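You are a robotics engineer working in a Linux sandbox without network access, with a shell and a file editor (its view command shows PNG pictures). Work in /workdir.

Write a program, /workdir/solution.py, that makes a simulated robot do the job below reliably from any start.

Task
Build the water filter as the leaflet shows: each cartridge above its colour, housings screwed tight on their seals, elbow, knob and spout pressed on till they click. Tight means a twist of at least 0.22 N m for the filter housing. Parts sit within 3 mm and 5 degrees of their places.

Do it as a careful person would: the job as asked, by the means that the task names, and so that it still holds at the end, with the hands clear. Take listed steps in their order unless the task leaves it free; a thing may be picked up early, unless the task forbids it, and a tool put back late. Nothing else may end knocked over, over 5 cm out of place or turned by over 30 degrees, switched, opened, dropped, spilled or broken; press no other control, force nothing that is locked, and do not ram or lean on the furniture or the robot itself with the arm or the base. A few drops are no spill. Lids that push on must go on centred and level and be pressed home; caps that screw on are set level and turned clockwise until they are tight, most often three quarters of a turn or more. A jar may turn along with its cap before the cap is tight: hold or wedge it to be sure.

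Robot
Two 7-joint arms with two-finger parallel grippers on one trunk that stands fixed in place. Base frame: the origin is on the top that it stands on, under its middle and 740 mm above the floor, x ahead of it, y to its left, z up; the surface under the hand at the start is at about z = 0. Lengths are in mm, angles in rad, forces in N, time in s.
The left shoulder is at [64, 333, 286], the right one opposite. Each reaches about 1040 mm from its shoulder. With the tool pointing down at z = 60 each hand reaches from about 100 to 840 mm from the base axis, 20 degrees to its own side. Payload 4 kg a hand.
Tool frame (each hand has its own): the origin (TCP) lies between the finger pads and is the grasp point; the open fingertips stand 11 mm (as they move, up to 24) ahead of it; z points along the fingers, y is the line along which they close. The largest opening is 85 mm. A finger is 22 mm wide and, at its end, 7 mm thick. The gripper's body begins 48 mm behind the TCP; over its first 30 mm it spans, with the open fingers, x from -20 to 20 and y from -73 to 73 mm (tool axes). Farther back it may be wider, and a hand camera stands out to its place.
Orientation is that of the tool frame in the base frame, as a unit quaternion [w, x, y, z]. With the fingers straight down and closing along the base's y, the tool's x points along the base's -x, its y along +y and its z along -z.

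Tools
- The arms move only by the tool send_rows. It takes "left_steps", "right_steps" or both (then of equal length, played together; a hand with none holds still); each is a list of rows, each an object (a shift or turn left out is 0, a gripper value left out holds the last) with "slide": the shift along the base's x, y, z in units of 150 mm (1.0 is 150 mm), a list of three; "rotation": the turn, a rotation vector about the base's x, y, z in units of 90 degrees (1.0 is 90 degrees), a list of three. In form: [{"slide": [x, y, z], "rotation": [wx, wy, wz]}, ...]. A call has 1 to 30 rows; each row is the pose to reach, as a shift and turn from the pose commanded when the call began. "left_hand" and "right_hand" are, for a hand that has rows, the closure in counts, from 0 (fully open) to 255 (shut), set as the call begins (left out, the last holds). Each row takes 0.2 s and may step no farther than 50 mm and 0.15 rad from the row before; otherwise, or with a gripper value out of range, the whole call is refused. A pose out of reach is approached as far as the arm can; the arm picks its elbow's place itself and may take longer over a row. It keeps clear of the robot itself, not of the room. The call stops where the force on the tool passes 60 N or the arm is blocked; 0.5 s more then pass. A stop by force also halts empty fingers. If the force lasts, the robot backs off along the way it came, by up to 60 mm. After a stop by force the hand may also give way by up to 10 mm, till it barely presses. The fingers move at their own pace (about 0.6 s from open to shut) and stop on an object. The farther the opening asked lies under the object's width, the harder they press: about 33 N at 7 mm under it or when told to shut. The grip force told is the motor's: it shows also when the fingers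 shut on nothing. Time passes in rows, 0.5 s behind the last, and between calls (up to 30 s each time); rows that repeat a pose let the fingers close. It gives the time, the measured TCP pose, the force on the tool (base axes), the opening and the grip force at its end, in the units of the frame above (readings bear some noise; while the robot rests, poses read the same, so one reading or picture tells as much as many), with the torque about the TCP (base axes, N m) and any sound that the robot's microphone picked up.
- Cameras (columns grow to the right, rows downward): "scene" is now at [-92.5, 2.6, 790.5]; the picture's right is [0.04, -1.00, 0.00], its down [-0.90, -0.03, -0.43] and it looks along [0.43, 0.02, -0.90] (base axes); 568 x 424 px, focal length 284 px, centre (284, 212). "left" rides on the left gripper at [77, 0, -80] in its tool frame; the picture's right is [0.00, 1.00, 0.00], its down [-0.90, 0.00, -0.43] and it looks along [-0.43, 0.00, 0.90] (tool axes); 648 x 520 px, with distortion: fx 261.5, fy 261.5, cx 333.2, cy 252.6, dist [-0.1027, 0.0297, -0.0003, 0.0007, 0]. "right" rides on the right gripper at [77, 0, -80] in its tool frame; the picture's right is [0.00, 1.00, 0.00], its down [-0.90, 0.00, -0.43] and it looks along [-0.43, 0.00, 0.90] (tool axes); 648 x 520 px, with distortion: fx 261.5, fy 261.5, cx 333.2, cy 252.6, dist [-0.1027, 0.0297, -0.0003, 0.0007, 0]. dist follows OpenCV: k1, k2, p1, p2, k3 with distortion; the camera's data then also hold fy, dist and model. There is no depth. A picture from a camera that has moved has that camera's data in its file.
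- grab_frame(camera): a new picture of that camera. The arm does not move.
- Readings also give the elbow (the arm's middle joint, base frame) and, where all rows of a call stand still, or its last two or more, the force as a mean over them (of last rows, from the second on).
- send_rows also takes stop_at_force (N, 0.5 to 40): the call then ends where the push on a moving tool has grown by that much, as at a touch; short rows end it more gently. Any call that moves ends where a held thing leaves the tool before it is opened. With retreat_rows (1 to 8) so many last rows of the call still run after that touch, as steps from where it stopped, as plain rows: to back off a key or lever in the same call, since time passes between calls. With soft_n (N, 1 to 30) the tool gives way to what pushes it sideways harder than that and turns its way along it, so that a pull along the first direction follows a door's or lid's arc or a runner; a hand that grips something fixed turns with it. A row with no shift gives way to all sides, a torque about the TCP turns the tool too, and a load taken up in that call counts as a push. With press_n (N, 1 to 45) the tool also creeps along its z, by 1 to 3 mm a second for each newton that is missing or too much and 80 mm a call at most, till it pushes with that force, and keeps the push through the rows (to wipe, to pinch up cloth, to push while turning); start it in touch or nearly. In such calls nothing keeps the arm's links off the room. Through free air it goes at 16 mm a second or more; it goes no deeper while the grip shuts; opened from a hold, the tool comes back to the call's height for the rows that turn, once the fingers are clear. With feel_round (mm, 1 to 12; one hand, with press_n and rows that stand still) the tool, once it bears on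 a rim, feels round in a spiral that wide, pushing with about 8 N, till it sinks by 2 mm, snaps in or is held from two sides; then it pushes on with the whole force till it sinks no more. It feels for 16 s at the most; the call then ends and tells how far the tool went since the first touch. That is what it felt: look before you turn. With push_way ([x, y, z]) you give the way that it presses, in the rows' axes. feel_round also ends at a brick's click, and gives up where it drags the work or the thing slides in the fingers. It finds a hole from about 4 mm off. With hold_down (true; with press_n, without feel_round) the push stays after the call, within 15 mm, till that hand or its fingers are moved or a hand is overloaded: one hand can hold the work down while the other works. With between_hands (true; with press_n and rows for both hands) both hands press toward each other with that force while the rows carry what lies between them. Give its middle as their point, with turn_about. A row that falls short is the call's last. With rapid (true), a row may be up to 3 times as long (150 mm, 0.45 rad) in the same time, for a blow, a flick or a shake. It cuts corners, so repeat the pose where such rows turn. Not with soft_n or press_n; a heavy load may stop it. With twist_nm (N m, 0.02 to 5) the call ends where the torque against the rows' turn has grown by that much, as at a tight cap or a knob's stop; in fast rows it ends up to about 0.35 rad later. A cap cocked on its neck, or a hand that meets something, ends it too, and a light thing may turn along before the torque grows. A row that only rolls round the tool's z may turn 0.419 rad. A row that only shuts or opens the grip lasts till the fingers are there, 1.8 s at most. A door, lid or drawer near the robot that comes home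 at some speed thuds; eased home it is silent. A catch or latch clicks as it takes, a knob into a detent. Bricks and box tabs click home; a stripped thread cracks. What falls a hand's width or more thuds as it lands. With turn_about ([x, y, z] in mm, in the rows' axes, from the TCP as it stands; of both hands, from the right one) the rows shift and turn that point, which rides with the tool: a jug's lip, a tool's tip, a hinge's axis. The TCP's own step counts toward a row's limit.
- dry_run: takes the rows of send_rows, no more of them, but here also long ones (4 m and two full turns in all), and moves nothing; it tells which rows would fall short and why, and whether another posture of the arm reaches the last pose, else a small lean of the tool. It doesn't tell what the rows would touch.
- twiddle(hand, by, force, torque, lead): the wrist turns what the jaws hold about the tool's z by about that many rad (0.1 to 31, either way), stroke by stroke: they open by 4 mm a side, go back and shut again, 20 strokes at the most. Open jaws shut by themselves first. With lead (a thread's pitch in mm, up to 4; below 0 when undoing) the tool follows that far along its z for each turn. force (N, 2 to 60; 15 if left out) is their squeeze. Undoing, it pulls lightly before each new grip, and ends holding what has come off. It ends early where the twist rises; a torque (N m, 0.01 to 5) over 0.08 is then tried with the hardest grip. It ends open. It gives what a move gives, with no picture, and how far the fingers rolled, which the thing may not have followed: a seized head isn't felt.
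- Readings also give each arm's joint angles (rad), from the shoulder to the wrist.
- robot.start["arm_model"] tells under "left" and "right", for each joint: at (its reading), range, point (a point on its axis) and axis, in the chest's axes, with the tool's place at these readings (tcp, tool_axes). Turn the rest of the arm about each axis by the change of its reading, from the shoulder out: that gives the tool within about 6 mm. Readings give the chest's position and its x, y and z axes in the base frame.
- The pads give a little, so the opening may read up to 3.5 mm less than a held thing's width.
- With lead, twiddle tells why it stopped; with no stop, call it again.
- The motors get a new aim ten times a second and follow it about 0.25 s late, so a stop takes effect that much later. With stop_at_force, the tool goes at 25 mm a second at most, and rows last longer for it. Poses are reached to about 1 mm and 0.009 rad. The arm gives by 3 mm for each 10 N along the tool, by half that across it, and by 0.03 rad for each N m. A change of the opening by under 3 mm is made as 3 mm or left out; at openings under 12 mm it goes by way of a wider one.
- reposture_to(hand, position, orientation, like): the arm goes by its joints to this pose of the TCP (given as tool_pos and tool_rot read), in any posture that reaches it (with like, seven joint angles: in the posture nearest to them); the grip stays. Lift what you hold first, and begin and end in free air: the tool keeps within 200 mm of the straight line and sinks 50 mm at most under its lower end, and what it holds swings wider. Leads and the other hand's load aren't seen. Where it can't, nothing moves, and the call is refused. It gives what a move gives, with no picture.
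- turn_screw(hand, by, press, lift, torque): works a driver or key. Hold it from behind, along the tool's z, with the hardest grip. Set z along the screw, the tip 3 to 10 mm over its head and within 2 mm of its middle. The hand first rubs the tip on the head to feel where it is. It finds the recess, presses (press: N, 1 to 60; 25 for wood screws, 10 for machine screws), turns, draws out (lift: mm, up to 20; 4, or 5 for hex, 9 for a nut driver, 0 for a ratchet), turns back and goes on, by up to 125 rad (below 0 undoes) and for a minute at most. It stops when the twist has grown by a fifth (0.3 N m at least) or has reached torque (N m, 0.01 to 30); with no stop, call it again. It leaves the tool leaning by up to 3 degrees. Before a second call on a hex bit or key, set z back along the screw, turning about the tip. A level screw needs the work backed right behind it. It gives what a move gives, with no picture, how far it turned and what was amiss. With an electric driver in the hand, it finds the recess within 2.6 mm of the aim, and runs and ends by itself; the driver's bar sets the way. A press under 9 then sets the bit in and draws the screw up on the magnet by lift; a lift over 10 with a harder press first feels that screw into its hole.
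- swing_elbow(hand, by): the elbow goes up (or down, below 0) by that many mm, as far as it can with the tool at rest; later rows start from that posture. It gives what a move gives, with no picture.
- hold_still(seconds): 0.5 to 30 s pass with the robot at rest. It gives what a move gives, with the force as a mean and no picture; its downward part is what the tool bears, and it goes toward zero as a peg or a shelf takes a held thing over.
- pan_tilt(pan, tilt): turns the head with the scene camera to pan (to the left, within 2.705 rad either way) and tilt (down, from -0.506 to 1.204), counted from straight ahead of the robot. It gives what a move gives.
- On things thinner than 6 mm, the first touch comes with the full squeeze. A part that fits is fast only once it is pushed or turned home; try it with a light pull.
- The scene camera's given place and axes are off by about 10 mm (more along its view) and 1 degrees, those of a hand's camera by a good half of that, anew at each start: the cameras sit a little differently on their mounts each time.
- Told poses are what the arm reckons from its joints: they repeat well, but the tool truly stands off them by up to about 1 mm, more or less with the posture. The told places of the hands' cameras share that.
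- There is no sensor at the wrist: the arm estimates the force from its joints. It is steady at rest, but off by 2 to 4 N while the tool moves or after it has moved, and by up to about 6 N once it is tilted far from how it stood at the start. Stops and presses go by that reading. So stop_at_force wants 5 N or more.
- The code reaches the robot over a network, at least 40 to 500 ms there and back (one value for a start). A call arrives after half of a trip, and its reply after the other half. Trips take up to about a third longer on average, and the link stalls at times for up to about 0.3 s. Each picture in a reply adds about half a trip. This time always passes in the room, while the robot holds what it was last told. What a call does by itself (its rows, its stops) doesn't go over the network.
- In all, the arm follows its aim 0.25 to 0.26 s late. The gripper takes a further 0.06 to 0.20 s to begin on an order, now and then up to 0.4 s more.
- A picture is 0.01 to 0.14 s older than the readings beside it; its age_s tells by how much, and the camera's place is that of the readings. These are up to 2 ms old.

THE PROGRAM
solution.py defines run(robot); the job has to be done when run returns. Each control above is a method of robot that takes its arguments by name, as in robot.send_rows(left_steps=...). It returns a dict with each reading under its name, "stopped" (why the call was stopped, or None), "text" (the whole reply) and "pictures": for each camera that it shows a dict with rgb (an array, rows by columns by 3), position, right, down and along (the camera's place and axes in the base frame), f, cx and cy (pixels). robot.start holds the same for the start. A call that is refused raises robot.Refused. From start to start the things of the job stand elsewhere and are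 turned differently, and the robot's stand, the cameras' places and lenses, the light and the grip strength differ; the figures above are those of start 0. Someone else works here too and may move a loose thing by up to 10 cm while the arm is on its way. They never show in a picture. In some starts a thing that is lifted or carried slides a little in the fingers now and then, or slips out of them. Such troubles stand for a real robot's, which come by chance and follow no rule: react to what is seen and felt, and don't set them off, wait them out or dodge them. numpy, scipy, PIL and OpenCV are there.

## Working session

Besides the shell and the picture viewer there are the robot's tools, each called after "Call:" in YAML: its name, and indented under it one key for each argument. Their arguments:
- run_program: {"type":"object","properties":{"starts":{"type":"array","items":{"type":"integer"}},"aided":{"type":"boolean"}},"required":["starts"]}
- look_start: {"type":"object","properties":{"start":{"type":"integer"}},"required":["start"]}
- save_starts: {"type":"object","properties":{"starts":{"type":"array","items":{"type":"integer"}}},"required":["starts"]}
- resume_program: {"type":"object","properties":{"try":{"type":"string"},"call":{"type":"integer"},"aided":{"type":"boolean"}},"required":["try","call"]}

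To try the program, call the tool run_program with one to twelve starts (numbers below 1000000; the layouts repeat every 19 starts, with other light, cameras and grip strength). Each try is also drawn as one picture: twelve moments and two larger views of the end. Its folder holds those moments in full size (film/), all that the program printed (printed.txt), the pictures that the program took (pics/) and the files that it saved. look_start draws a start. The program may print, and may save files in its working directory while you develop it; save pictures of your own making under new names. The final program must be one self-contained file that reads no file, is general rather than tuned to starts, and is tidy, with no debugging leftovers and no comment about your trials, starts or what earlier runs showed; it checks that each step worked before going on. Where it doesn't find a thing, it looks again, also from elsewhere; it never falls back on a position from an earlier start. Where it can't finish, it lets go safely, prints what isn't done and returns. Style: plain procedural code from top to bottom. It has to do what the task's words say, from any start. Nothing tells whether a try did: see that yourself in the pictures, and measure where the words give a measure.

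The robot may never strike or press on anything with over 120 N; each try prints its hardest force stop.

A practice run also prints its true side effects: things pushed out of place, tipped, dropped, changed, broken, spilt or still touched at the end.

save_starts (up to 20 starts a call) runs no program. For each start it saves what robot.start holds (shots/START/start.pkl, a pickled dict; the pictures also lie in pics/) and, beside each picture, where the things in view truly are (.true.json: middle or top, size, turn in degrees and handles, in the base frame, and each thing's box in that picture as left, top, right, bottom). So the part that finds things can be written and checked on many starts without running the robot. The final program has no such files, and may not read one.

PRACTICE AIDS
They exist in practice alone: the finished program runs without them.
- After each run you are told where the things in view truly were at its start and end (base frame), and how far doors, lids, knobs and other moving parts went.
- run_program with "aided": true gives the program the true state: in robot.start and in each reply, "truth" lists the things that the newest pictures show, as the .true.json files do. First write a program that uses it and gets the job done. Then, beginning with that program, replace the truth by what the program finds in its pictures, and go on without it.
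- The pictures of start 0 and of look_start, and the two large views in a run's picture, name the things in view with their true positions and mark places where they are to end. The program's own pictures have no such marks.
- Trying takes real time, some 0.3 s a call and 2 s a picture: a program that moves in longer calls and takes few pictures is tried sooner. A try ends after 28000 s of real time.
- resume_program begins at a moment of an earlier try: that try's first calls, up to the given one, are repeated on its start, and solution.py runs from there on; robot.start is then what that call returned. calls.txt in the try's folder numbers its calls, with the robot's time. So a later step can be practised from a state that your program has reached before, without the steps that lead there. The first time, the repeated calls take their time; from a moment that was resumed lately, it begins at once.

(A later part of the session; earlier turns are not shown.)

View /tmp/o.png

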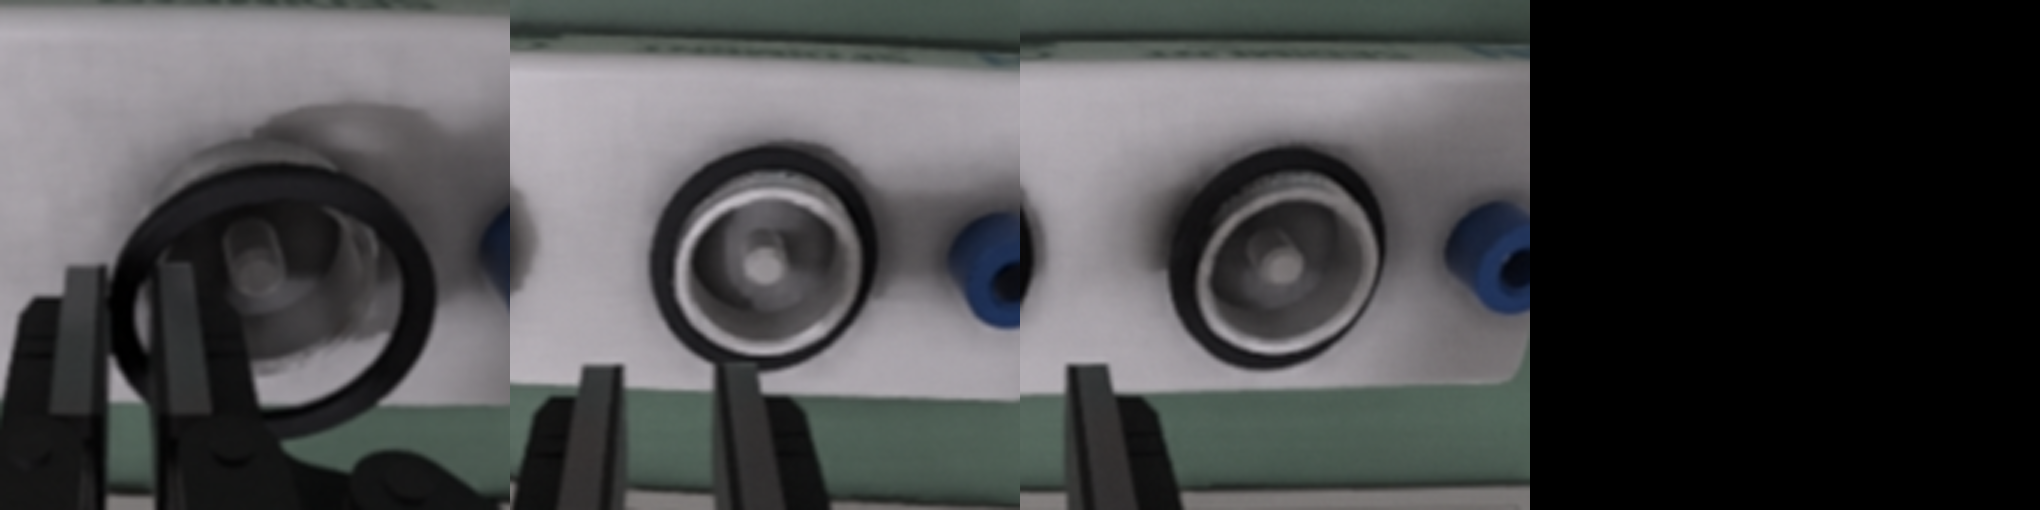

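```bash
cd /workdir/dev; wc -l src/*.py dbg.py; cat mk.sh; cat src/10_shapes.py src/20_arms.py
```

```text
  165 src/10_shapes.py
  405 src/20_arms.py
   98 src/30_pictures.py
  180 src/32_fit.py
  176 src/34_find.py
  185 src/36_survey.py
  175 src/40_plan.py
  318 src/50_job.py
   49 dbg.py
 1751 total
#!/bin/bash
# mk.sh        -> dev build with notes;  mk.sh final -> clean build
cd /workdir
if [ "$1" = final ]; then cat dev/src/*.py | grep -v '  #dev$' > solution.py; else cat dev/src/*.py dev/dbg.py > solution.py; fi
python -c "import ast;ast.parse(open('solution.py').read())"
"""Builds the water filter: seals, cartridges, housings, knob, elbow and spout, in the leaflet's order.

Lengths are in mm. A pose is a 4 x 4 matrix. A part's own frame has its origin at the end that goes
down and z up along its axis; x points along the elbow's branch and the spout's hook.
"""
from types import SimpleNamespace

import cv2
import numpy as np
from scipy import ndimage
from scipy.spatial.transform import Rotation

HANDS = ("left", "right")
UP = np.array([0.0, 0.0, 1.0])
S = SimpleNamespace()  # what the robot knows in the current run


class Setback(Exception):
    """A step that did not work and may be tried again."""


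# ---------------------------------------------------------------- poses

def shift(x=0.0, y=0.0, z=0.0):
    pose = np.eye(4)
    pose[:3, 3] = x, y, z
    return pose


def turn(axis, degrees):
    pose = np.eye(4)
    pose[:3, :3] = Rotation.from_euler(axis, degrees, degrees=True).as_matrix()
    return pose


def twist(six):
    """The pose for a shift and a rotation vector, the latter in hundredths of a radian."""
    pose = shift(*six[:3])
    pose[:3, :3] = cv2.Rodrigues(np.asarray(six[3:6], float) / 100)[0]
    return pose


def inverse(pose):
    return np.linalg.inv(pose)


def place(pose, points):
    return points @ np.swapaxes(pose[..., :3, :3], -1, -2) + pose[..., None, :3, 3]


def unit(vector):
    return vector / (np.linalg.norm(vector, axis=-1, keepdims=True) + 1e-12)


def frame_along(origin, axis):
    """A frame with z along the axis and x level."""
    z = unit(np.asarray(axis, float))
    x = unit(np.cross(UP, z)) if abs(z[2]) < 0.999 else unit(np.array([1.0, 0, 0]) - z[0] * z)
    pose = shift(*origin)
    pose[:3, :3] = np.c_[x, np.cross(z, x), z]
    return pose


def heading(vector):
    return np.degrees(np.arctan2(vector[1], vector[0]))


def angle_between(a, b):
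    return np.degrees(np.arccos(np.clip(unit(a) @ unit(b), -1, 1)))


# ---------------------------------------------------------------- shapes

def turned(profile, pose=np.eye(4), sides=40):
    """A convex piece turned from (radius, height) pairs: its hull points and a cylinder round it."""
    a = np.arange(sides) * 2 * np.pi / sides
    points = np.vstack([np.c_[r * np.cos(a), r * np.sin(a), np.full(sides, z)] for r, z in profile])
    radius, (low, high) = max(r for r, _ in profile), (profile[0][1], profile[-1][1])
    return SimpleNamespace(points=place(pose, points), pose=pose @ shift(z=(low + high) / 2),
                           half=np.array([radius, (high - low) / 2]), link=False)


def rod(a, b, radius, sides=20):
    a, b = np.array(a, float), np.array(b, float)
    return turned([(radius, 0), (radius, np.linalg.norm(b - a))], frame_along(a, b - a), sides)


def rim(x, y, z, radius):
    return turned([(radius, 0)], shift(x, y, z))


def block(low, high, pose=np.eye(4), rounded=0.0):
    corners = np.stack(np.meshgrid(*zip(low, high)), -1).reshape(-1, 3).astype(float)
    middle = corners.mean(0)
    if rounded:
        ball = unit(np.stack(np.meshgrid(*[(0, 1, 2.4)] * 3), -1).reshape(-1, 3)[1:])
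        corners = np.vstack([corner + np.sign(corner - middle) * (ball - 1) * rounded for corner in corners])
    return SimpleNamespace(points=place(pose, corners), pose=pose @ shift(*middle), half=np.subtract(high, low) / 2, link=False)


def chain(points, radius):
    """Rods from point to point, whose ends show no edges."""
    links = [rod(a, b, radius, 16) for a, b in zip(points, points[1:])]
    for link in links:
        link.link = True
    return links


HOOK = [(25.8 - 25.8 * np.cos(a), 0, 98.3 + 25.8 * np.sin(a)) for a in np.linspace(0, np.pi, 9)]
LOOP = [(25 * np.cos(a), 25 * np.sin(a), 2.7) for a in np.linspace(0, 2 * np.pi, 21)]
SHAPES = {
    "seal": chain(LOOP, 2.8),
    "cartridge": [turned([(16.5, 0), (16.5, 80)])],
    "housing": [turned([(27.2, 0), (27.2, 17.5)]), turned([(24.7, 17.5), (24.7, 80.5), (22.5, 87.8), (18.5, 91.5)])],
    "knob": [turned([(13.1, 0), (13.1, 21.8), (11.5, 23)])],
    "elbow": [turned([(4, 0), (4.7, 1), (4.7, 13.4)], sides=20), turned([(8.6, 13.4), (8.6, 39.5), (6.9, 41.3)]),
              rod((0, 0, 31.8), (25.7, 0, 31.8), 6.5)],
    "spout": [turned([(3.6, 0), (4.2, 1), (4.2, 13)], sides=20), turned([(11, 13), (11, 41.5)]),
              *chain([(0, 0, 41.5), *HOOK, (51.6, 0, 87)], 3.5)],
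}

# The base's frame lies on the table under its middle: x to the back, y towards the inlet.
DECK, NECK_TOP = 34.0, 50.0
NECKS = (85.0, 0.0, -85.0)
INLET, STEM, OUTLET = (0.0, 143.0), (-24.0, -143.0), (24.0, -145.0)
SHAPES["base"] = [block((-44.3, -164.3, 3), (44.3, 164.3, DECK), rounded=2.2),
                  *[rod((0, y, DECK), (0, y, NECK_TOP), 21.4, 40) for y in NECKS],
                  *[rod((*spot, DECK), (*spot, NECK_TOP), 11.7, 40) for spot in (INLET, OUTLET)],
                  rod((*STEM, 37), (*STEM, NECK_TOP), 3.4)]

# The seal board has two rails under each seal, and at each end a socket that a stem can stand in.
STANDS, STAND_TOP, RAIL_TOP, STEM_LENGTH = (150.0, -150.0), 24.0, 16.0, 13.0
SHAPES["board"] = [block((-33.3, -169.4, 0), (33.3, 169.4, 8.5)),
                   *[rod((0, y, 8.5), (0, y, STAND_TOP), 12.8, 40) for y in STANDS],
                   *[block((x - 2.4, y - 30, 8.5), (x + 2.4, y + 30, RAIL_TOP)) for x in (-10.2, 10.2) for y in NECKS]]

# The rims of holes, which show in pictures besides the outlines.
RIMS = {
    "base": [rim(*INLET, NECK_TOP, 5.6), rim(*OUTLET, NECK_TOP, 6.5), *[rim(0, y, NECK_TOP, 17.9) for y in NECKS]],
    "board": [rim(0, y, STAND_TOP, 5.4) for y in STANDS],
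    "cartridge": [rim(0, 0, z, 5.6) for z in (0, 80)],
}


def depth_field(piece, pose, points):
    """The signed distance of the points from a piece of a thing that has this pose."""
    own = pose @ piece.pose
    local = (points - own[:3, 3]) @ own[:3, :3]
    if len(piece.half) == 2:
        local = np.stack([np.hypot(local[..., 0], local[..., 1]), local[..., 2]], -1)
    out = np.abs(local) - piece.half
    return np.linalg.norm(np.maximum(out, 0), axis=-1) + np.minimum(out.max(-1), 0)


def balls_of(kind):
    """Spheres (x, y, z, radius) that roughly fill a part."""
    balls = []
    for piece in SHAPES[kind]:
        radius, half = piece.half
        reach = max(half - 0.6 * radius, 0)
        for z in np.linspace(-reach, reach, int(2 * reach / radius) + 2):
            balls.append([*place(piece.pose, np.array([[0, 0, z]]))[0], radius])
    return np.array(balls)


# ---------------------------------------------------------------- the arms

OPEN = 85.0
TRUNK = [rod((0, 0, 0), (0, 0, 90), 50), block((-100, -27, 86), (73, 27, 110)),
         rod((0, 0, 100), (-110, 0, 760), 32), rod((-110, 0, 700), (-110, 0, 900), 100),
         *[rod((60, y, 0), (60, y, 330), 54) for y in (330, -330)]]
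BESIDE = {hand: [rod((60, y, 250), (60, y, 1000), 72)] for hand, y in zip(HANDS, (-330, 330))}  # the other arm, parked


def tip_reach(width):
    """How far the fingertips stand ahead of the tool's origin at an opening."""
    return np.sqrt(57.15 ** 2 - (width / 2 - 4.9) ** 2) - 32


def finger_balls(width):
    """Spheres in the tool's frame that fill both fingers with their links."""
    y, z = width / 2, tip_reach(width)
    one = [(x, y + t, z, 0) for x in (-11, 11) for t in (0, 7)]
    one += [(x, y + 3.5, z - d, 3.5) for x in (-7.5, 0, 7.5) for d in (3.5, 12, 22, 33)]
    one += [(0, y + 8, z - d, 7) for d in (12, 22, 32)]
    one += [(x, y + t, z - d, 9) for x in (-7, 7) for t, d in ((9, 44), (24, 50))]
    one += [(x, (y + 24) * (1 - k) + 60 * k, (z - 50) * (1 - k) - 82 * k, 10) for x in (-6, 6) for k in (0.5, 1)]
    one += [(x, (y + 9) / 2 + 6, (z - 44) / 2 - 38, 9) for x in (-11, 11)]
    one = np.array(one)
    return np.vstack([one, one * [1, -1, 1, 1]])


HAND_BALLS = np.array([(0, y, -64, 17) for y in (-16, 0, 16)] + [(0, y, -86, 21) for y in (-25, 25)]
                      + [(0, 0, z, 41) for z in (-120, -155, -190, -225, -260)]
                      + [(-43, y, z, 17) for y in (-7, 7) for z in (-93, -106)]
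                      + [(80, 0, -97, 26), (50, 0, -112, 12)] + [(60, y, -153, 21) for y in (-28, 0, 28)], float)


def hand_balls(width):
    return np.vstack([finger_balls(width), HAND_BALLS])


def learn_arm(model, chest):
    axes = unit(np.array(model["axis"], float))
    cross = np.array([np.cross(np.eye(3), axis) for axis in axes])
    tool = shift(*(np.array(model["tcp"]) + chest))
    tool[:3, :3] = Rotation.from_matrix(np.array(model["tool_axes"]).T).as_matrix()
    return SimpleNamespace(at=np.array(model["at"]), axes=axes, cross=cross, tool=tool,
                           points=np.array(model["point"]) + chest, limits=np.array(model["range"]))


def forward(hand, joints):
    """Tool poses, joint places and joint axes for rows of joint angles."""
    arm = S.arms[hand]
    change = np.atleast_2d(joints) - arm.at
    pose = np.tile(np.eye(4), (len(change), 1, 1))
    points, axes = [], []
    for i, (k, point) in enumerate(zip(arm.cross, arm.points)):
        points.append(pose[:, :3, :3] @ point + pose[:, :3, 3])
        axes.append(pose[:, :3, :3] @ arm.axes[i])
        a = change[:, i, None, None]
        step = np.eye(3) + np.sin(a) * k + (1 - np.cos(a)) * (k @ k)
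        pose[:, :3, :3] = pose[:, :3, :3] @ step
        pose[:, :3, 3] = points[-1] - pose[:, :3, :3] @ point
    return pose @ arm.tool, np.stack(points, 1), np.stack(axes, 1)


def converge(hand, joints, goals, rounds):
    """Moves rows of joint angles the least way to the goal poses; also gives what is left, in mm."""
    for k in range(rounds + 1):
        tool, points, axes = forward(hand, joints)
        spin = 0.5 * np.cross(tool[:, :3, :3], goals[..., :3, :3], axis=-2).sum(-1)
        error = np.c_[(goals[..., :3, 3] - tool[:, :3, 3]) / 1000, spin]
        if k == rounds:
            return joints, np.linalg.norm(error, axis=1) * 1000
        jac = np.concatenate([np.cross(axes, tool[:, None, :3, 3] - points) / 1000, axes], 2)
        gain = np.linalg.solve(np.swapaxes(jac, 1, 2) @ jac + 1e-5 * np.eye(6), error[..., None])
        joints = joints + np.clip((jac @ gain)[..., 0], -0.3, 0.3)


def zyz_angles(rot):
    """Both sets of z-y-z angles of rotation matrices."""
    first = np.stack([np.arctan2(rot[..., 1, 2], rot[..., 0, 2]), np.arccos(np.clip(rot[..., 2, 2], -1, 1)),
                      np.arctan2(rot[..., 2, 1], -rot[..., 2, 0])], -1)
    second = np.stack([first[..., 0] + np.pi, -first[..., 1], first[..., 2] + np.pi], -1)
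    return first, second


def postures(hand, goals):
    """Joint angles that reach the goal poses with the elbow swung to several places, and their goals' numbers."""
    tool, points, axes = (v[0] for v in forward(hand, np.zeros(7)))
    shoulder = np.r_[points[0, :2], points[1, 2]]
    upper, fore, reach = np.diff([points[1, 2], points[3, 2], points[5, 2], tool[2, 3]])
    swings = np.radians([0, -20, 20, -40, 40, -62, 62, -85, 85])
    index, swing = np.repeat(np.arange(len(goals)), len(swings)), np.tile(swings, len(goals))[:, None]
    span = goals[index, :3, 3] - reach * goals[index, :3, 2] - shoulder
    far = np.linalg.norm(span, axis=1, keepdims=True)
    keep = (far[:, 0] > 235) & (far[:, 0] < upper + fore - 8)
    index, swing, far, along = index[keep], swing[keep], far[keep], unit(span[keep])
    side = unit(np.cross(UP, along))
    out = np.cross(along, side) * np.cos(swing) + side * np.sin(swing)
    cos = (upper ** 2 + far ** 2 - fore ** 2) / (2 * upper * far)
    z3, y3 = cos * along + np.sqrt(1 - cos ** 2) * out, np.cross(out, along)
    z4 = unit(far * along - upper * z3)
    bend = np.arccos((z3 * z4).sum(1, keepdims=True))
    wrist = np.stack([np.cross(y3, z4), y3, z4], 1) @ goals[index, :3, :3] @ tool[:3, :3].T
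    rows = np.vstack([np.c_[a, bend, b] for a in zyz_angles(np.stack([np.cross(y3, z3), y3, z3], 2))
                      for b in zyz_angles(wrist)])
    rows = (rows * np.sign(axes.sum(1)) + np.pi) % (2 * np.pi) - np.pi
    index = np.tile(index, 4)
    keep = joint_room(hand, rows) > -0.05
    if not keep.any():
        return rows[keep], index[keep]
    rows, left = converge(hand, rows[keep], goals[index[keep]], 4)
    return rows[left < 1], index[keep][left < 1]


def joint_room(hand, joints):
    """How far the nearest joint is from its stop, in rad."""
    limits = S.arms[hand].limits
    return np.minimum(joints - limits[:, 0], limits[:, 1] - joints).min(-1)


def arm_balls(points, axes):
    """Centres and radii of spheres that fill the upper arm and the forearm."""
    k = np.array([0.3, 0.5, 0.7, 0.88])[:, None]
    shoulder, elbow, wrist = points[:, 1, None], points[:, 3, None], points[:, 5, None]
    sides = np.array([-1.0, 1.0])[:, None]
    centres = [shoulder + k * (elbow - shoulder), elbow + 28 * sides * axes[:, 3, None],
               elbow + k * (wrist - elbow), wrist + 20 * sides * axes[:, 5, None]]
    return np.concatenate(centres, 1), np.array([54] * 4 + [52] * 2 + [50, 46, 44, 44] + [42] * 2, float)


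def other_hand(hand):
    return HANDS[1 - HANDS.index(hand)]


def tool_pose(hand):
    w, x, y, z = S.read[hand + "_tool_rot"]
    pose = shift(*S.read[hand + "_tool_pos"])
    pose[:3, :3] = Rotation.from_quat([x, y, z, w]).as_matrix()
    return pose


def joints_of(hand):
    return np.array(S.read[hand + "_joint angles"])


def width_of(hand):
    return S.read[hand + "_grip_width"]


# ---------------------------------------------------------------- keeping clear

FAR = 40.0  # gaps wider than this are all the same
CEILING = 1150.0  # a lamp hangs over the table


def gap_to_pieces(pieces, pose, centres, radii, gap):
    """Lowers the spheres' gaps to their distances from the pieces."""
    corners = place(pose, np.vstack([piece.points for piece in pieces]))
    reach = (radii + FAR)[:, None]
    near = np.flatnonzero(((centres > corners.min(0) - reach) & (centres < corners.max(0) + reach)).all(1))
    if len(near):
        for piece in pieces:
            gap[near] = np.minimum(gap[near], depth_field(piece, pose, centres[near]) - radii[near])


def room_gap(centres, radii, skip=None, table=True):
    """The least gap, for each row of spheres, to the table, the room and all things but the skipped one."""
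    shape = centres.shape[:-1]
    centres, radii = centres.reshape(-1, 3), np.broadcast_to(radii, shape).ravel()
    gap = np.minimum(FAR, np.minimum(S.wall - centres[:, 1], CEILING - centres[:, 2]) - radii)
    if table:
        gap = np.minimum(gap, centres[:, 2] - radii)
    if S.furniture:
        gap_to_pieces(S.furniture, np.eye(4), centres, radii, gap)
    if S.clutter is not None:
        cells = ((centres - S.clutter.origin) / S.clutter.cell).T
        near = np.flatnonzero(((cells >= 0) & (cells <= np.array(S.clutter.field.shape)[:, None] - 1)).all(0))
        gap[near] = np.minimum(gap[near], ndimage.map_coordinates(S.clutter.field, cells[:, near], order=1) - radii[near])
    for thing in S.things:
        if thing is not skip and thing.pose is not None:
            gap_to_pieces(SHAPES[thing.kind], thing.pose, centres, radii, gap)
    return gap.reshape(shape).min(-1)


def trunk_gap(centres, radii, limbs=()):
    """The least gap, for each row of spheres, to the trunk, the arms' feet and these limbs."""
    shape = centres.shape[:-1]
    centres, radii = centres.reshape(-1, 3), np.broadcast_to(radii, shape).ravel()
    gap = np.full(len(radii), FAR)
    for piece in (*TRUNK, *limbs):
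        gap_to_pieces([piece], np.eye(4), centres, radii, gap)
    return gap.reshape(shape).min(-1)


def limbs_of(hand):
    """Rods that cover an arm as it stands now."""
    tool, points, _ = (v[0] for v in forward(hand, joints_of(hand)))
    ends = [*points[[1, 3, 5]], tool[:3, 3]]
    return ([rod(a, b, radius, 6) for a, b, radius in zip(ends, ends[1:], (70, 70, 100))]
            + [rod(point - 70 * UP, point + 70 * UP, 70, 6) for point in ends[:3]])


def limb_gap(hand, joints, others):
    """The least gap of the arm's links, and of the hand to its own upper arm."""
    tool, points, axes = forward(hand, joints)
    centres, radii = arm_balls(points, axes)
    grip = place(tool, HAND_BALLS[:, :3])
    own = np.linalg.norm(grip[:, :, None] - centres[:, None, :4], axis=-1) - HAND_BALLS[:, 3, None] - radii[:4]
    return np.minimum.reduce([room_gap(centres, radii), trunk_gap(centres[:, 1:], radii[1:], others), own.min((1, 2))])


def hand_gap(tools, balls, others):
    centres = place(tools, balls[:, :3])
    return np.minimum(room_gap(centres, balls[:, 3]), trunk_gap(centres, balls[:, 3], others))


def carried_balls(hand):
    """Spheres in the tool's frame for the hand as it is now, with what it holds."""
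    balls, held = hand_balls(width_of(hand)), S.held[hand]
    if held:
        own = balls_of(held.kind)
        balls = np.vstack([balls, np.c_[place(held.in_hand, own[:, :3]), own[:, 3]]])
    return balls


def best_posture(hand, ways, costs, spare=0.15):
    """Picks one of several ways, each a list of tool poses to pass in straight lines, and a posture for it.

    Gives the way's number, the joint angles at its first pose and the total cost, or None.
    """
    ways = np.array(ways)
    rows, index = postures(hand, ways[:, 0])
    if not len(rows):
        return None
    now, score = rows, np.array(costs, float)[index]
    room, gap = joint_room(hand, rows), limb_gap(hand, rows, BESIDE[hand])
    keep = (room > spare) & (gap > 8)
    rows, now, index, score, room, gap = (v[keep] for v in (rows, now, index, score, room, gap))
    bent = np.abs(now[:, 5])
    for leg in range(1, ways.shape[1]):
        if not len(rows):
            return None
        for k in (1 / 3, 2 / 3, 1):
            now, left = converge(hand, now, ways[index, leg - 1] * (1 - k) + ways[index, leg] * k, 2)
            room = np.minimum(room, np.where(left < 2, joint_room(hand, now), -1))
            bent = np.minimum(bent, np.abs(now[:, 5]))
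        gap = np.minimum(gap, limb_gap(hand, now, BESIDE[hand]))
    score = (score + 6 * np.maximum(0.45 - room, 0) + 0.08 * np.maximum(30 - gap, 0) + 5 * np.maximum(0.4 - bent, 0)
             + 0.25 * np.linalg.norm(rows - joints_of(hand), axis=1) + 0.5 * np.abs(rows[:, 1])
             + 1.5 * np.maximum(0.7 - now[:, 3], 0))
    score[(room < spare) | (gap < 8)] = np.inf
    if not len(score) or not np.isfinite(score.min()):
        return None
    best = np.argmin(score)
    return index[best], rows[best], score[best]


# ---------------------------------------------------------------- moving

def call(name, **arguments):
    reply = getattr(S.robot, name)(**arguments)
    S.read.update({key: value for key, value in reply.items() if key != "pictures"})
    note_call(name, arguments, reply)  #dev
    for hand, thing in S.held.items():
        if thing and width_of(hand) < thing.width - 4:
            S.held[hand], thing.last_seen = None, tool_pose(hand)[:2, 3]
            raise Setback(f"the {thing.name} slipped out of the fingers")
    return reply


def send(hand, rows, width=None, **options):
    """Sends rows of (shift in mm, rotation vector in rad), with an opening in mm."""
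    options[hand + "_steps"] = [{"slide": [float(v) / 150 for v in slide], "rotation": [float(v) * 2 / np.pi for v in spin]}
                                for slide, spin in rows]
    if width is not None:
        options[hand + "_hand"] = int(np.clip(round((OPEN + 0.2 - width) * 3), 0, 255))
    return call("send_rows", **options)


def stand_still(count):
    return [(np.zeros(3), np.zeros(3))] * count


def glide(hand, goal, step=20.0, **options):
    """Moves the tool in a straight line."""
    now = tool_pose(hand)
    slide, spin = goal[:3, 3] - now[:3, 3], Rotation.from_matrix(goal[:3, :3] @ now[:3, :3].T).as_rotvec()
    count = int(np.clip(np.ceil(max(np.linalg.norm(slide) / step, np.linalg.norm(spin) / 0.1)), 1, 30))
    return send(hand, [(slide * k / count, spin * k / count) for k in range(1, count + 1)], **options)


def set_width(hand, width):
    return send(hand, stand_still(1), width)


def leg_gap(hand, start, end, balls, others):
    """The gaps along a straight way in joint space."""
    count = int(np.abs(end - start).max() / 0.04) + 2
    rows = np.linspace(start, end, count)
    return np.minimum(limb_gap(hand, rows, others), hand_gap(forward(hand, rows)[0], balls, others))


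def find_route(hand, start, end):
    """Joint angles to pass between two postures, so that nothing is touched."""
    balls, others = carried_balls(hand), limbs_of(other_hand(hand))
    ends = [leg_gap(hand, q, q, balls, others)[0] for q in (start, end)]

    def free(a, b):
        gaps = leg_gap(hand, a, b, balls, others)
        rows = np.linspace(a, b, len(gaps))
        need = [gap - 2 + 20 * np.abs(rows - q).max(1) for gap, q in zip(ends, (start, end))]
        return (gaps >= np.minimum.reduce([*need, np.full(len(gaps), 20.0)])).all()

    if free(start, end):
        return [end]
    trees = [[[start]], [[end]]]
    for tree, q in zip(trees, (start, end)):
        pose = forward(hand, q)[0]
        for rise in ((0, 0, 70), (0, -30, 140), (-40, -60, 220)):
            via = converge(hand, q[None], shift(*rise) @ pose, 6)[0][0]
            if joint_room(hand, via) > 0.05 and free(tree[-1][-1], via):
                tree.append(tree[-1] + [via])
    pairs = sorted(((a, b) for a in trees[0] for b in trees[1]), key=lambda pair: len(pair[0]) + len(pair[1]))
    for a, b in pairs[1:]:
        if free(a[-1], b[-1]):
            return a[1:] + b[::-1]
    limits = S.arms[hand].limits
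    for attempt in range(400):
        mix = S.dice.random()
        via = start * mix + end * (1 - mix) + S.dice.normal(0, 0.25 + attempt / 400, 7)
        via = np.clip(via, limits[:, 0] + 0.1, limits[:, 1] - 0.1)
        if leg_gap(hand, via, via, balls, others)[0] < 25:
            continue
        links = []
        for tree in trees:
            nearest = sorted(tree, key=lambda path: np.linalg.norm(path[-1] - via) + 0.3 * len(path))[:2]
            links.append(next((path for path in nearest if free(path[-1], via)), None))
            if links[-1]:
                tree.append(links[-1] + [via])
        if all(links):
            return links[0][1:] + [via] + links[1][::-1]
    raise Setback(f"no clear way for the {hand} arm")


def swing_to(hand, joints, pose=None, depth=0):
    """Goes straight through joint space, in pieces along which the tool stays near a straight line."""
    rows = np.linspace(joints_of(hand), joints, 13)
    tools = forward(hand, rows)[0]
    points = tools[:, :3, 3]
    bulge = np.linalg.norm(points - np.linspace(points[0], points[-1], 13), axis=1).max()
    if bulge < 150 and points[:, 2].min() > points[[0, -1], 2].min() - 30:
        goal = tools[-1] if pose is None else pose
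        x, y, z, w = Rotation.from_matrix(goal[:3, :3]).as_quat()
        try:
            reply = call("reposture_to", hand=hand, position=[float(v) for v in goal[:3, 3]],
                         orientation=[float(v) for v in (w, x, y, z)], like=[float(v) for v in joints])
            if reply["stopped"]:
                raise Setback(reply["stopped"])
            return
        except S.robot.Refused as refusal:
            if depth >= 3:
                raise Setback(str(refusal))
    swing_to(hand, rows[6], None, depth + 1)
    swing_to(hand, joints, pose, depth + 1)


def follow_route(hand, joints, pose=None):
    route = find_route(hand, joints_of(hand), joints)
    for via in route[:-1]:
        swing_to(hand, via)
    swing_to(hand, joints, pose)


def park(hand):
    """Raises an arm upright, out of the other arm's way and out of the head's view."""
    now, limits = joints_of(hand), S.arms[hand].limits
    if forward(hand, now)[1][0, 5, 2] > 930:
        return
    steps = np.linspace(-2.4, 2.4, 9)
    rows = np.array([[now[0] + a, 0.04 * np.sign(now[1]), now[2] + b, 0.6, now[4] + c, bend, now[6]]
                     for a in steps for b in steps[2:-2] for c in steps[2:-2] for bend in (-1.3, 1.3)])
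    rows = np.clip(rows, limits[:, 0] + 0.2, limits[:, 1] - 0.2)
    others, tools = limbs_of(other_hand(hand)), forward(hand, rows)[0]
    gap = np.minimum(limb_gap(hand, rows, others), hand_gap(tools, carried_balls(hand), others))
    inward = np.maximum(200 - tools[:, 1, 3] * (1 if hand == "left" else -1), 0)
    cost = np.linalg.norm(rows - now, axis=1) + 0.3 * (FAR - gap) + 0.01 * inward + 0.02 * np.maximum(900 - tools[:, 2, 3], 0)
    follow_route(hand, rows[np.argmin(cost)])


def travel(hand, joints, pose):
    park(other_hand(hand))
    follow_route(hand, joints, pose)


def go_to_one_of(hand, poses, costs=None):
    """Takes the tool to the best of some poses that is clear, and tells which it was, or None."""
    poses = np.array(poses)
    costs = np.zeros(len(poses)) if costs is None else np.array(costs, float)
    gaps = hand_gap(poses, carried_balls(hand), BESIDE[hand])
    clear = np.flatnonzero(gaps > 15)
    found = len(clear) and best_posture(hand, poses[clear, None], costs[clear] + 0.03 * (FAR - gaps[clear]))
    if not found:
        return None
    travel(hand, found[1], poses[clear[found[0]]])
    return clear[found[0]]
```

```bash
cd /workdir/dev; cat src/30_pictures.py src/32_fit.py
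```

```text
# ---------------------------------------------------------------- pictures

MOUNT = shift(77, 0, -80) @ turn("y", -25.45) @ turn("z", 90)  # a hand camera's nominal place in the tool's frame
COARSE = 3  # pixels to a cell of the picture of the robot itself


def ramp(values, low, high):
    return np.clip((values - low) / (high - low), 0, 1)


def robot_balls():
    """Spheres that fill the whole robot as it stands now."""
    balls = []
    for hand in HANDS:
        tool, points, axes = forward(hand, joints_of(hand))
        centres, radii = arm_balls(points, axes)
        own = np.vstack([hand_balls(width_of(hand)), [(0, y, -55, 13) for y in (-18, -9, 0, 9, 18)]])
        own = own[np.linalg.norm(own[:, :3] - MOUNT[:3, 3], axis=1) > own[:, 3] + 30]
        balls += [np.c_[centres[0], radii + 8], [[*points[0, 1], 75]],
                  np.c_[place(tool_pose(hand), own[:, :3]), np.maximum(own[:, 3], 2) + 1]]
    balls.append([(60, y, z, 52) for y in (330, -330) for z in range(35, 330, 35)])
    balls.append([(0, 0, 35, 52), (0, 0, 70, 50), (52, 0, 98, 30)] + [(15 - z / 4, 0, z, 34) for z in range(100, 700, 35)])
    return np.vstack(balls)


def make_view(camera, picture):
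    """A picture with its camera, and its colours as they differ from the mat's."""
    told = shift(*picture["position"])
    told[:3, :3] = Rotation.from_matrix(np.array([picture["right"], picture["down"], picture["along"]]).T).as_matrix()
    tool = tool_pose(camera) if camera in HANDS else None
    if camera in HANDS:
        told[:3, 3] = tool[:3, 3] + told[:3, :3] @ MOUNT[:3, :3].T @ MOUNT[:3, 3]
    logs = np.log(cv2.GaussianBlur(picture["rgb"].astype(np.float32), (0, 0), 0.8) + 6)
    light, red, blue = logs[..., 1], logs[..., 0] - logs[..., 1], logs[..., 2] - logs[..., 1]
    green = np.where(light > 4, -np.maximum(red, blue), -1)
    mat = green > np.percentile(green, 93) - 0.06
    S.tints[camera].append([np.median(red[mat]), np.median(blue[mat])])
    tint = np.median(S.tints[camera], 0)
    colour = np.dstack([light - np.median(light[mat]), red - tint[0], blue - tint[1]]).astype(np.float32)
    held = [(thing, tool_pose(hand) @ thing.in_hand) for hand, thing in S.held.items() if thing]
    return SimpleNamespace(camera=camera, told=told, colour=colour, rgb=picture["rgb"], robot=robot_balls(), shade=None, held=held,
                           tool=tool,  #dev
                           focus=np.array([picture["f"], picture.get("fy", picture["f"])]),
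                           centre=np.array([picture["cx"], picture["cy"]]), dist=np.array(picture.get("dist", np.zeros(5))))


def look(camera):
    return make_view(camera, S.robot.grab_frame(camera=camera)["pictures"][camera])


def eye(view):
    """The camera's pose, corrected for how it sits on its mount."""
    return view.told @ twist(S.mounts[view.camera])


def pixels(view, local):
    """Where points given in the camera's frame lie in the picture."""
    depth = np.maximum(local[..., 2], 1e-3)
    x, y = np.clip(local[..., 0] / depth, -3, 3), np.clip(local[..., 1] / depth, -3, 3)
    k1, k2, p1, p2, k3 = (float(k) for k in view.dist)
    r = x * x + y * y
    scale = 1 + r * (k1 + r * (k2 + r * k3))
    bent = [x * scale + 2 * p1 * x * y + p2 * (r + 2 * x * x), y * scale + p1 * (r + 2 * y * y) + 2 * p2 * x * y]
    return np.stack([v * float(f) + float(c) for v, f, c in zip(bent, view.focus, view.centre)], -1)


def sample(image, spots, outside=cv2.BORDER_REPLICATE):
    flat = spots.reshape(len(spots), -1, 2).astype(np.float32)
    return cv2.remap(image, flat, None, cv2.INTER_LINEAR, borderMode=outside).reshape(spots.shape[:-1] + image.shape[2:])


def shade(view):
    """For each cell of the picture, how far the camera sees before the robot is in the way."""
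    if view.shade is None:
        rows, columns = np.mgrid[:view.rgb.shape[0]:COARSE, :view.rgb.shape[1]:COARSE]
        lens = np.array([[view.focus[0], 0, view.centre[0]], [0, view.focus[1], view.centre[1]], [0, 0, 1]])
        flat = cv2.undistortPoints(np.dstack([columns, rows]).reshape(-1, 1, 2).astype(float), lens, view.dist)[:, 0]
        rays = unit(np.c_[flat, np.ones(len(flat))]).astype(np.float32)
        reach = np.full(len(rays), 5000, np.float32)
        for centre, radius in zip(place(inverse(eye(view)), view.robot[:, :3]), view.robot[:, 3]):
            limit = centre @ centre - radius ** 2
            if limit > 0 and centre[2] > -radius:
                along = rays @ centre.astype(np.float32)
                hit = np.flatnonzero(along > np.sqrt(limit))
                reach[hit] = np.minimum(reach[hit], along[hit] - np.sqrt(np.maximum(along[hit] ** 2 - limit, 0)))
        view.shade = cv2.erode(reach.reshape(rows.shape), np.ones((3, 3)))
    return view.shade


def sight(view, points):
    """Where points lie in the picture, and whether the camera sees them past the robot."""
    local = place(inverse(eye(view)).astype(points.dtype), points)
    spots = pixels(view, local)
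    reach = cv2.remap(shade(view), (spots / COARSE).reshape(len(spots), -1, 2).astype(np.float32), None, cv2.INTER_NEAREST)
    inside = ((spots > 3) & (spots < np.array(view.rgb.shape[1::-1]) - 4)).all(-1) & (local[..., 2] > 10)
    return spots, inside & (reach.reshape(inside.shape) ** 2 > (local * local).sum(-1))


# ---------------------------------------------------------------- fitting shapes to edges

CONTRAST = np.array([[1 / 3, 1 / 3, 1 / 3], [1.3, -1.3, 0], [0, -1.3, 1.3]], np.float32)
# Edges of one open finger in the tool's frame; the other finger's are their mirror images.
FINGER_EDGES = np.array([[(9.3, 42.8, 8.8), (9.3, 49.1, 8.9)], [(-7.5, 42.8, 10.7), (9.6, 42.9, 10.5)],
                         [(-11.9, 43, -25.1), (-11.7, 43.05, 9.7)], [(10.2, 49.2, 8.9), (10.3, 49.7, 2.7)],
                         [(6.2, 56.55, -9.9), (6, 56.75, -23)], [(8.15, 60.6, -33.05), (8.45, 65.4, -35.1)],
                         [(15.7, 19.1, -61.75), (16.15, 29.2, -50.1)], [(10.35, 9, -49.4), (9.85, 18.5, -49.15)],
                         [(12.1, 72.5, -45), (13.15, 74.4, -61.1)]])


def outline(view, piece, pose):
    """Points along the outline of a convex piece, and the outline's direction at each."""
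    points = place(pose, piece.points)
    local = place(inverse(eye(view)), points[:, :3])
    points, local = points[local[:, 2] > 10], local[local[:, 2] > 10]
    if len(points) < 3:
        return points[:0], points[:0]
    flat = local[:, :2] / local[:, 2:] * view.focus
    first = cv2.convexHull(flat.astype(np.float32), returnPoints=False)[:, 0]
    second = np.roll(first, -1)
    lengths = np.linalg.norm(flat[second] - flat[first], axis=1) + 1e-9
    ends = np.cumsum(lengths)
    count = int(np.clip(ends[-1] / 3, 4, 400))
    along = (np.arange(count) + 0.5) * ends[-1] / count
    k = np.searchsorted(ends, along)
    a, b, share = first[k], second[k], 1 - (ends[k] - along) / lengths[k]
    share = share * local[a, 2] / (share * local[a, 2] + (1 - share) * local[b, 2])
    tangents = unit(points[b] - points[a])
    keep = np.abs(tangents @ (pose @ piece.pose)[:3, 2]) >= (0.9 if piece.link else 0)
    return (points[a] + (points[b] - points[a]) * share[:, None])[keep], tangents[keep]


def covered(view, points, owners, kind, pose, skip):
    """Which points on a thing are hidden from the camera by its other pieces or by other things."""
    hidden = np.zeros(len(points), bool)
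    rays = unit(eye(view)[:3, 3] - points)
    others = [(other.kind, at) for other, at in [(other, other.pose) for other in S.things] + view.held
              if other is not skip and at is not None]
    for number, (other, at) in enumerate([(kind, pose)] + others):
        for index, piece in enumerate(SHAPES[other]):
            middle, size = (at @ piece.pose)[:3, 3], np.linalg.norm(piece.half)
            nearest = ((middle - points) * rays).sum(1)
            test = (np.linalg.norm(points + rays * np.maximum(nearest, 0)[:, None] - middle, axis=1) < size + 1) & ~hidden
            test &= (owners != index) | (number > 0)
            if test.any():
                steps = np.maximum(nearest[test, None] + np.linspace(-size, size, 16 if size < 60 else 90), 2)
                depth = depth_field(piece, at, points[test, None] + rays[test, None] * steps[..., None])
                hidden[test] = depth.min(1) < (0.3 if number else -0.2)
    return hidden


def search_edges(view, points, tangents, reach):
    """For points on expected edges: how far off the picture's edges lie, how strong they are, and the change
    of that distance as the points move."""
    to_camera = inverse(eye(view))
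    spots, *moved = (pixels(view, place(to_camera, points + 0.01 * step)) for step in (0, tangents, *np.eye(3)))
    along = unit(moved[0] - spots)
    normals = np.c_[along[:, 1], -along[:, 0]]
    slopes = np.stack([((other - spots) * normals).sum(1) / 0.01 for other in moved[1:]], 1)
    steps = np.arange(-reach - 1.5, reach + 1.6, 0.5)
    image = view.rgb.astype(np.float32)
    profile = sum(sample(image, (spots + k * along)[:, None] + steps[:, None] * normals[:, None]) for k in (-1, 0, 1)) / 3
    rise, steps = np.linalg.norm((profile[:, 4:] - profile[:, :-4]) @ CONTRAST.T, axis=2), steps[2:-2]
    peaks = (rise[:, 1:-1] >= rise[:, :-2]) & (rise[:, 1:-1] > rise[:, 2:])
    k = np.argmax(peaks * np.sqrt(rise[:, 1:-1]) * np.exp(-0.5 * (steps[1:-1] / reach) ** 2), 1) + 1
    a, b, c = (rise[np.arange(len(k)), k + d] for d in (-1, 0, 1))
    offsets = steps[k] + 0.25 * np.clip((a - c) / np.minimum(a - 2 * b + c, -1e-6), -2, 2)
    return SimpleNamespace(points=points, spots=spots, normals=normals, slopes=slopes, offsets=offsets,
                           weights=ramp(b, 7, 20) * peaks.any(1))


def edges_of(view, thing, pose, reach):
    """The picture's edges near those parts of a thing's outline that the camera should see, or None."""
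    lines = [outline(view, piece, pose) for piece in SHAPES[thing.kind] + RIMS.get(thing.kind, [])]
    points, tangents = (np.vstack(v) for v in zip(*lines))
    owners = np.repeat(np.arange(len(lines)), [len(line[0]) for line in lines])
    seen = sight(view, points)[1] if len(points) else np.zeros(0, bool)
    if seen.any():
        seen[seen] = ~covered(view, points[seen], owners[seen], thing.kind, pose, thing)
    return search_edges(view, points[seen], tangents[seen], reach) if seen.sum() > 3 else None


def motion_slopes(edges, frame):
    """The change of the edges' distances with a twist of the thing in this frame."""
    slopes, points = edges.slopes @ frame[:3, :3], place(inverse(frame), edges.points)
    return np.c_[slopes, np.cross(points, slopes) / 100]


def robust_step(slopes, offsets, weights, now, spread, tolerance):
    """The step that best explains the offsets, with outliers played down and with the unknowns held near zero."""
    step, stiffness = np.zeros(len(now)), 1 / np.square(spread)
    for _ in range(4):
        trust = weights / (1 + ((offsets - slopes @ step) / tolerance) ** 2) ** 2
        step = np.linalg.solve(slopes.T @ (slopes * trust[:, None]) + np.diag(stiffness),
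                               slopes.T @ (offsets * trust) - stiffness * now)
    return step


def middle_of(kind, pose):
    points = place(pose, np.vstack([piece.points for piece in SHAPES[kind]]))
    return (points.min(0) + points.max(0)) / 2


def fit(views, thing, pose, spread, reaches=(5, 4, 3, 2, 2), frame=None):
    """Moves a thing from this pose, as freely as the spread allows, onto its edges in the views.

    Gives the new pose and the share of its outline that lies on edges.
    """
    frame = shift(*middle_of(thing.kind, pose)) if frame is None else frame
    change, share = np.zeros(6), 0.0
    for reach in reaches:
        now = frame @ twist(change) @ inverse(frame) @ pose
        found = [edges for edges in (edges_of(view, thing, now, reach) for view in views) if edges]
        if not found:
            break
        slopes = np.vstack([motion_slopes(edges, frame @ shift(*change[:3])) for edges in found])
        offsets, weights = (np.concatenate(v) for v in zip(*[(edges.offsets, edges.weights) for edges in found]))
        step = robust_step(slopes, offsets, weights, change, spread, 0.4 + reach / 2)
        change = change + step
        share = (weights * (np.abs(offsets - slopes @ step) < 1.2)).sum() / max(len(weights), 15)
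    return frame @ twist(change) @ inverse(frame) @ pose, share


def finger_edges(view):
    """Points along the open fingers' edges as the camera's mount is told to be, and the edges' directions."""
    lines = np.vstack([FINGER_EDGES, FINGER_EDGES[:, ::-1] * [1, -1, 1]])
    shares = [(line, k) for line in lines for k in np.arange(0.7, np.linalg.norm(line[1] - line[0]), 1.4)]
    tangents = np.array([unit(line[1] - line[0]) for line, _ in shares])
    points = np.array([line[0] for line, _ in shares]) + tangents * np.array([[k] for _, k in shares])
    tool = view.told @ inverse(MOUNT)
    return place(tool, points), tangents @ tool[:3, :3].T


def find_fingers(views):
    """A first guess of how a hand's camera sits on its mount, from where its pictures show the open fingers."""
    view = views[0]
    light = np.mean([np.clip(other.colour[..., 0], -1.5, -0.3) for other in views], 0)
    light = cv2.GaussianBlur(light.astype(np.float32), (0, 0), 2)
    points, tangents = (v[::2] for v in finger_edges(view))
    normals = search_edges(view, points, tangents, 1).normals
    steps = np.arange(-21, 21.1, 1.5)
    shifts = np.stack(np.meshgrid(steps[4:-4], steps[4:-4], steps), -1).reshape(-1, 3)
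    spots = pixels(view, place(inverse(view.told), points) - shifts[:, None])
    score = ((sample(light, spots + 3 * normals) - sample(light, spots - 3 * normals)) * (spots[..., 1] < len(light) - 3)).sum(1)
    S.mounts[view.camera] = np.r_[shifts[np.argmax(score)], 0, 0, 0]


def calibrate(views, things, reaches):
    """Fits the cameras' mounts, and the places of things that stand flat on the table, to all views at once."""
    cameras = list(S.mounts)
    spread = np.r_[np.tile([8, 8, 8, 1.5, 1.5, 1.5], len(cameras)), np.tile([50, 50, 0.001, 0.001, 0.001, 30], len(things))]
    for reach in reaches:
        slopes, offsets, weights = [], [], []
        for view in views:
            found = [(len(cameras) + k, edges_of(view, thing, thing.pose, reach)) for k, thing in enumerate(things)]
            if view.camera in HANDS:
                points, tangents = finger_edges(view)
                found.append((None, search_edges(view, points, tangents, reach)))
                found[-1][1].weights *= 0.3 * (found[-1][1].spots[:, 1] < len(view.rgb) - 5)
            for k, edges in found:
                if edges:
                    rows = np.zeros((len(edges.offsets), len(cameras) + len(things), 6))
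                    rows[:, cameras.index(view.camera)] = -motion_slopes(edges, eye(view))
                    if k:
                        rows[:, k] = motion_slopes(edges, things[k - len(cameras)].pose)
                    slopes.append(rows.reshape(len(rows), -1))
                    offsets.append(edges.offsets)
                    weights.append(edges.weights)
        now = np.r_[np.ravel([S.mounts[camera] for camera in cameras]), np.zeros(6 * len(things))]
        steps = robust_step(np.vstack(slopes), np.concatenate(offsets), np.concatenate(weights), now, spread, 0.4 + reach / 2)
        steps = steps.reshape(-1, 6)
        for camera, step in zip(cameras, steps):
            S.mounts[camera] = S.mounts[camera] + step
        for thing, step in zip(things, steps[len(cameras):]):
            thing.pose = thing.pose @ twist(step)
    for view in views:
        view.shade = None
```

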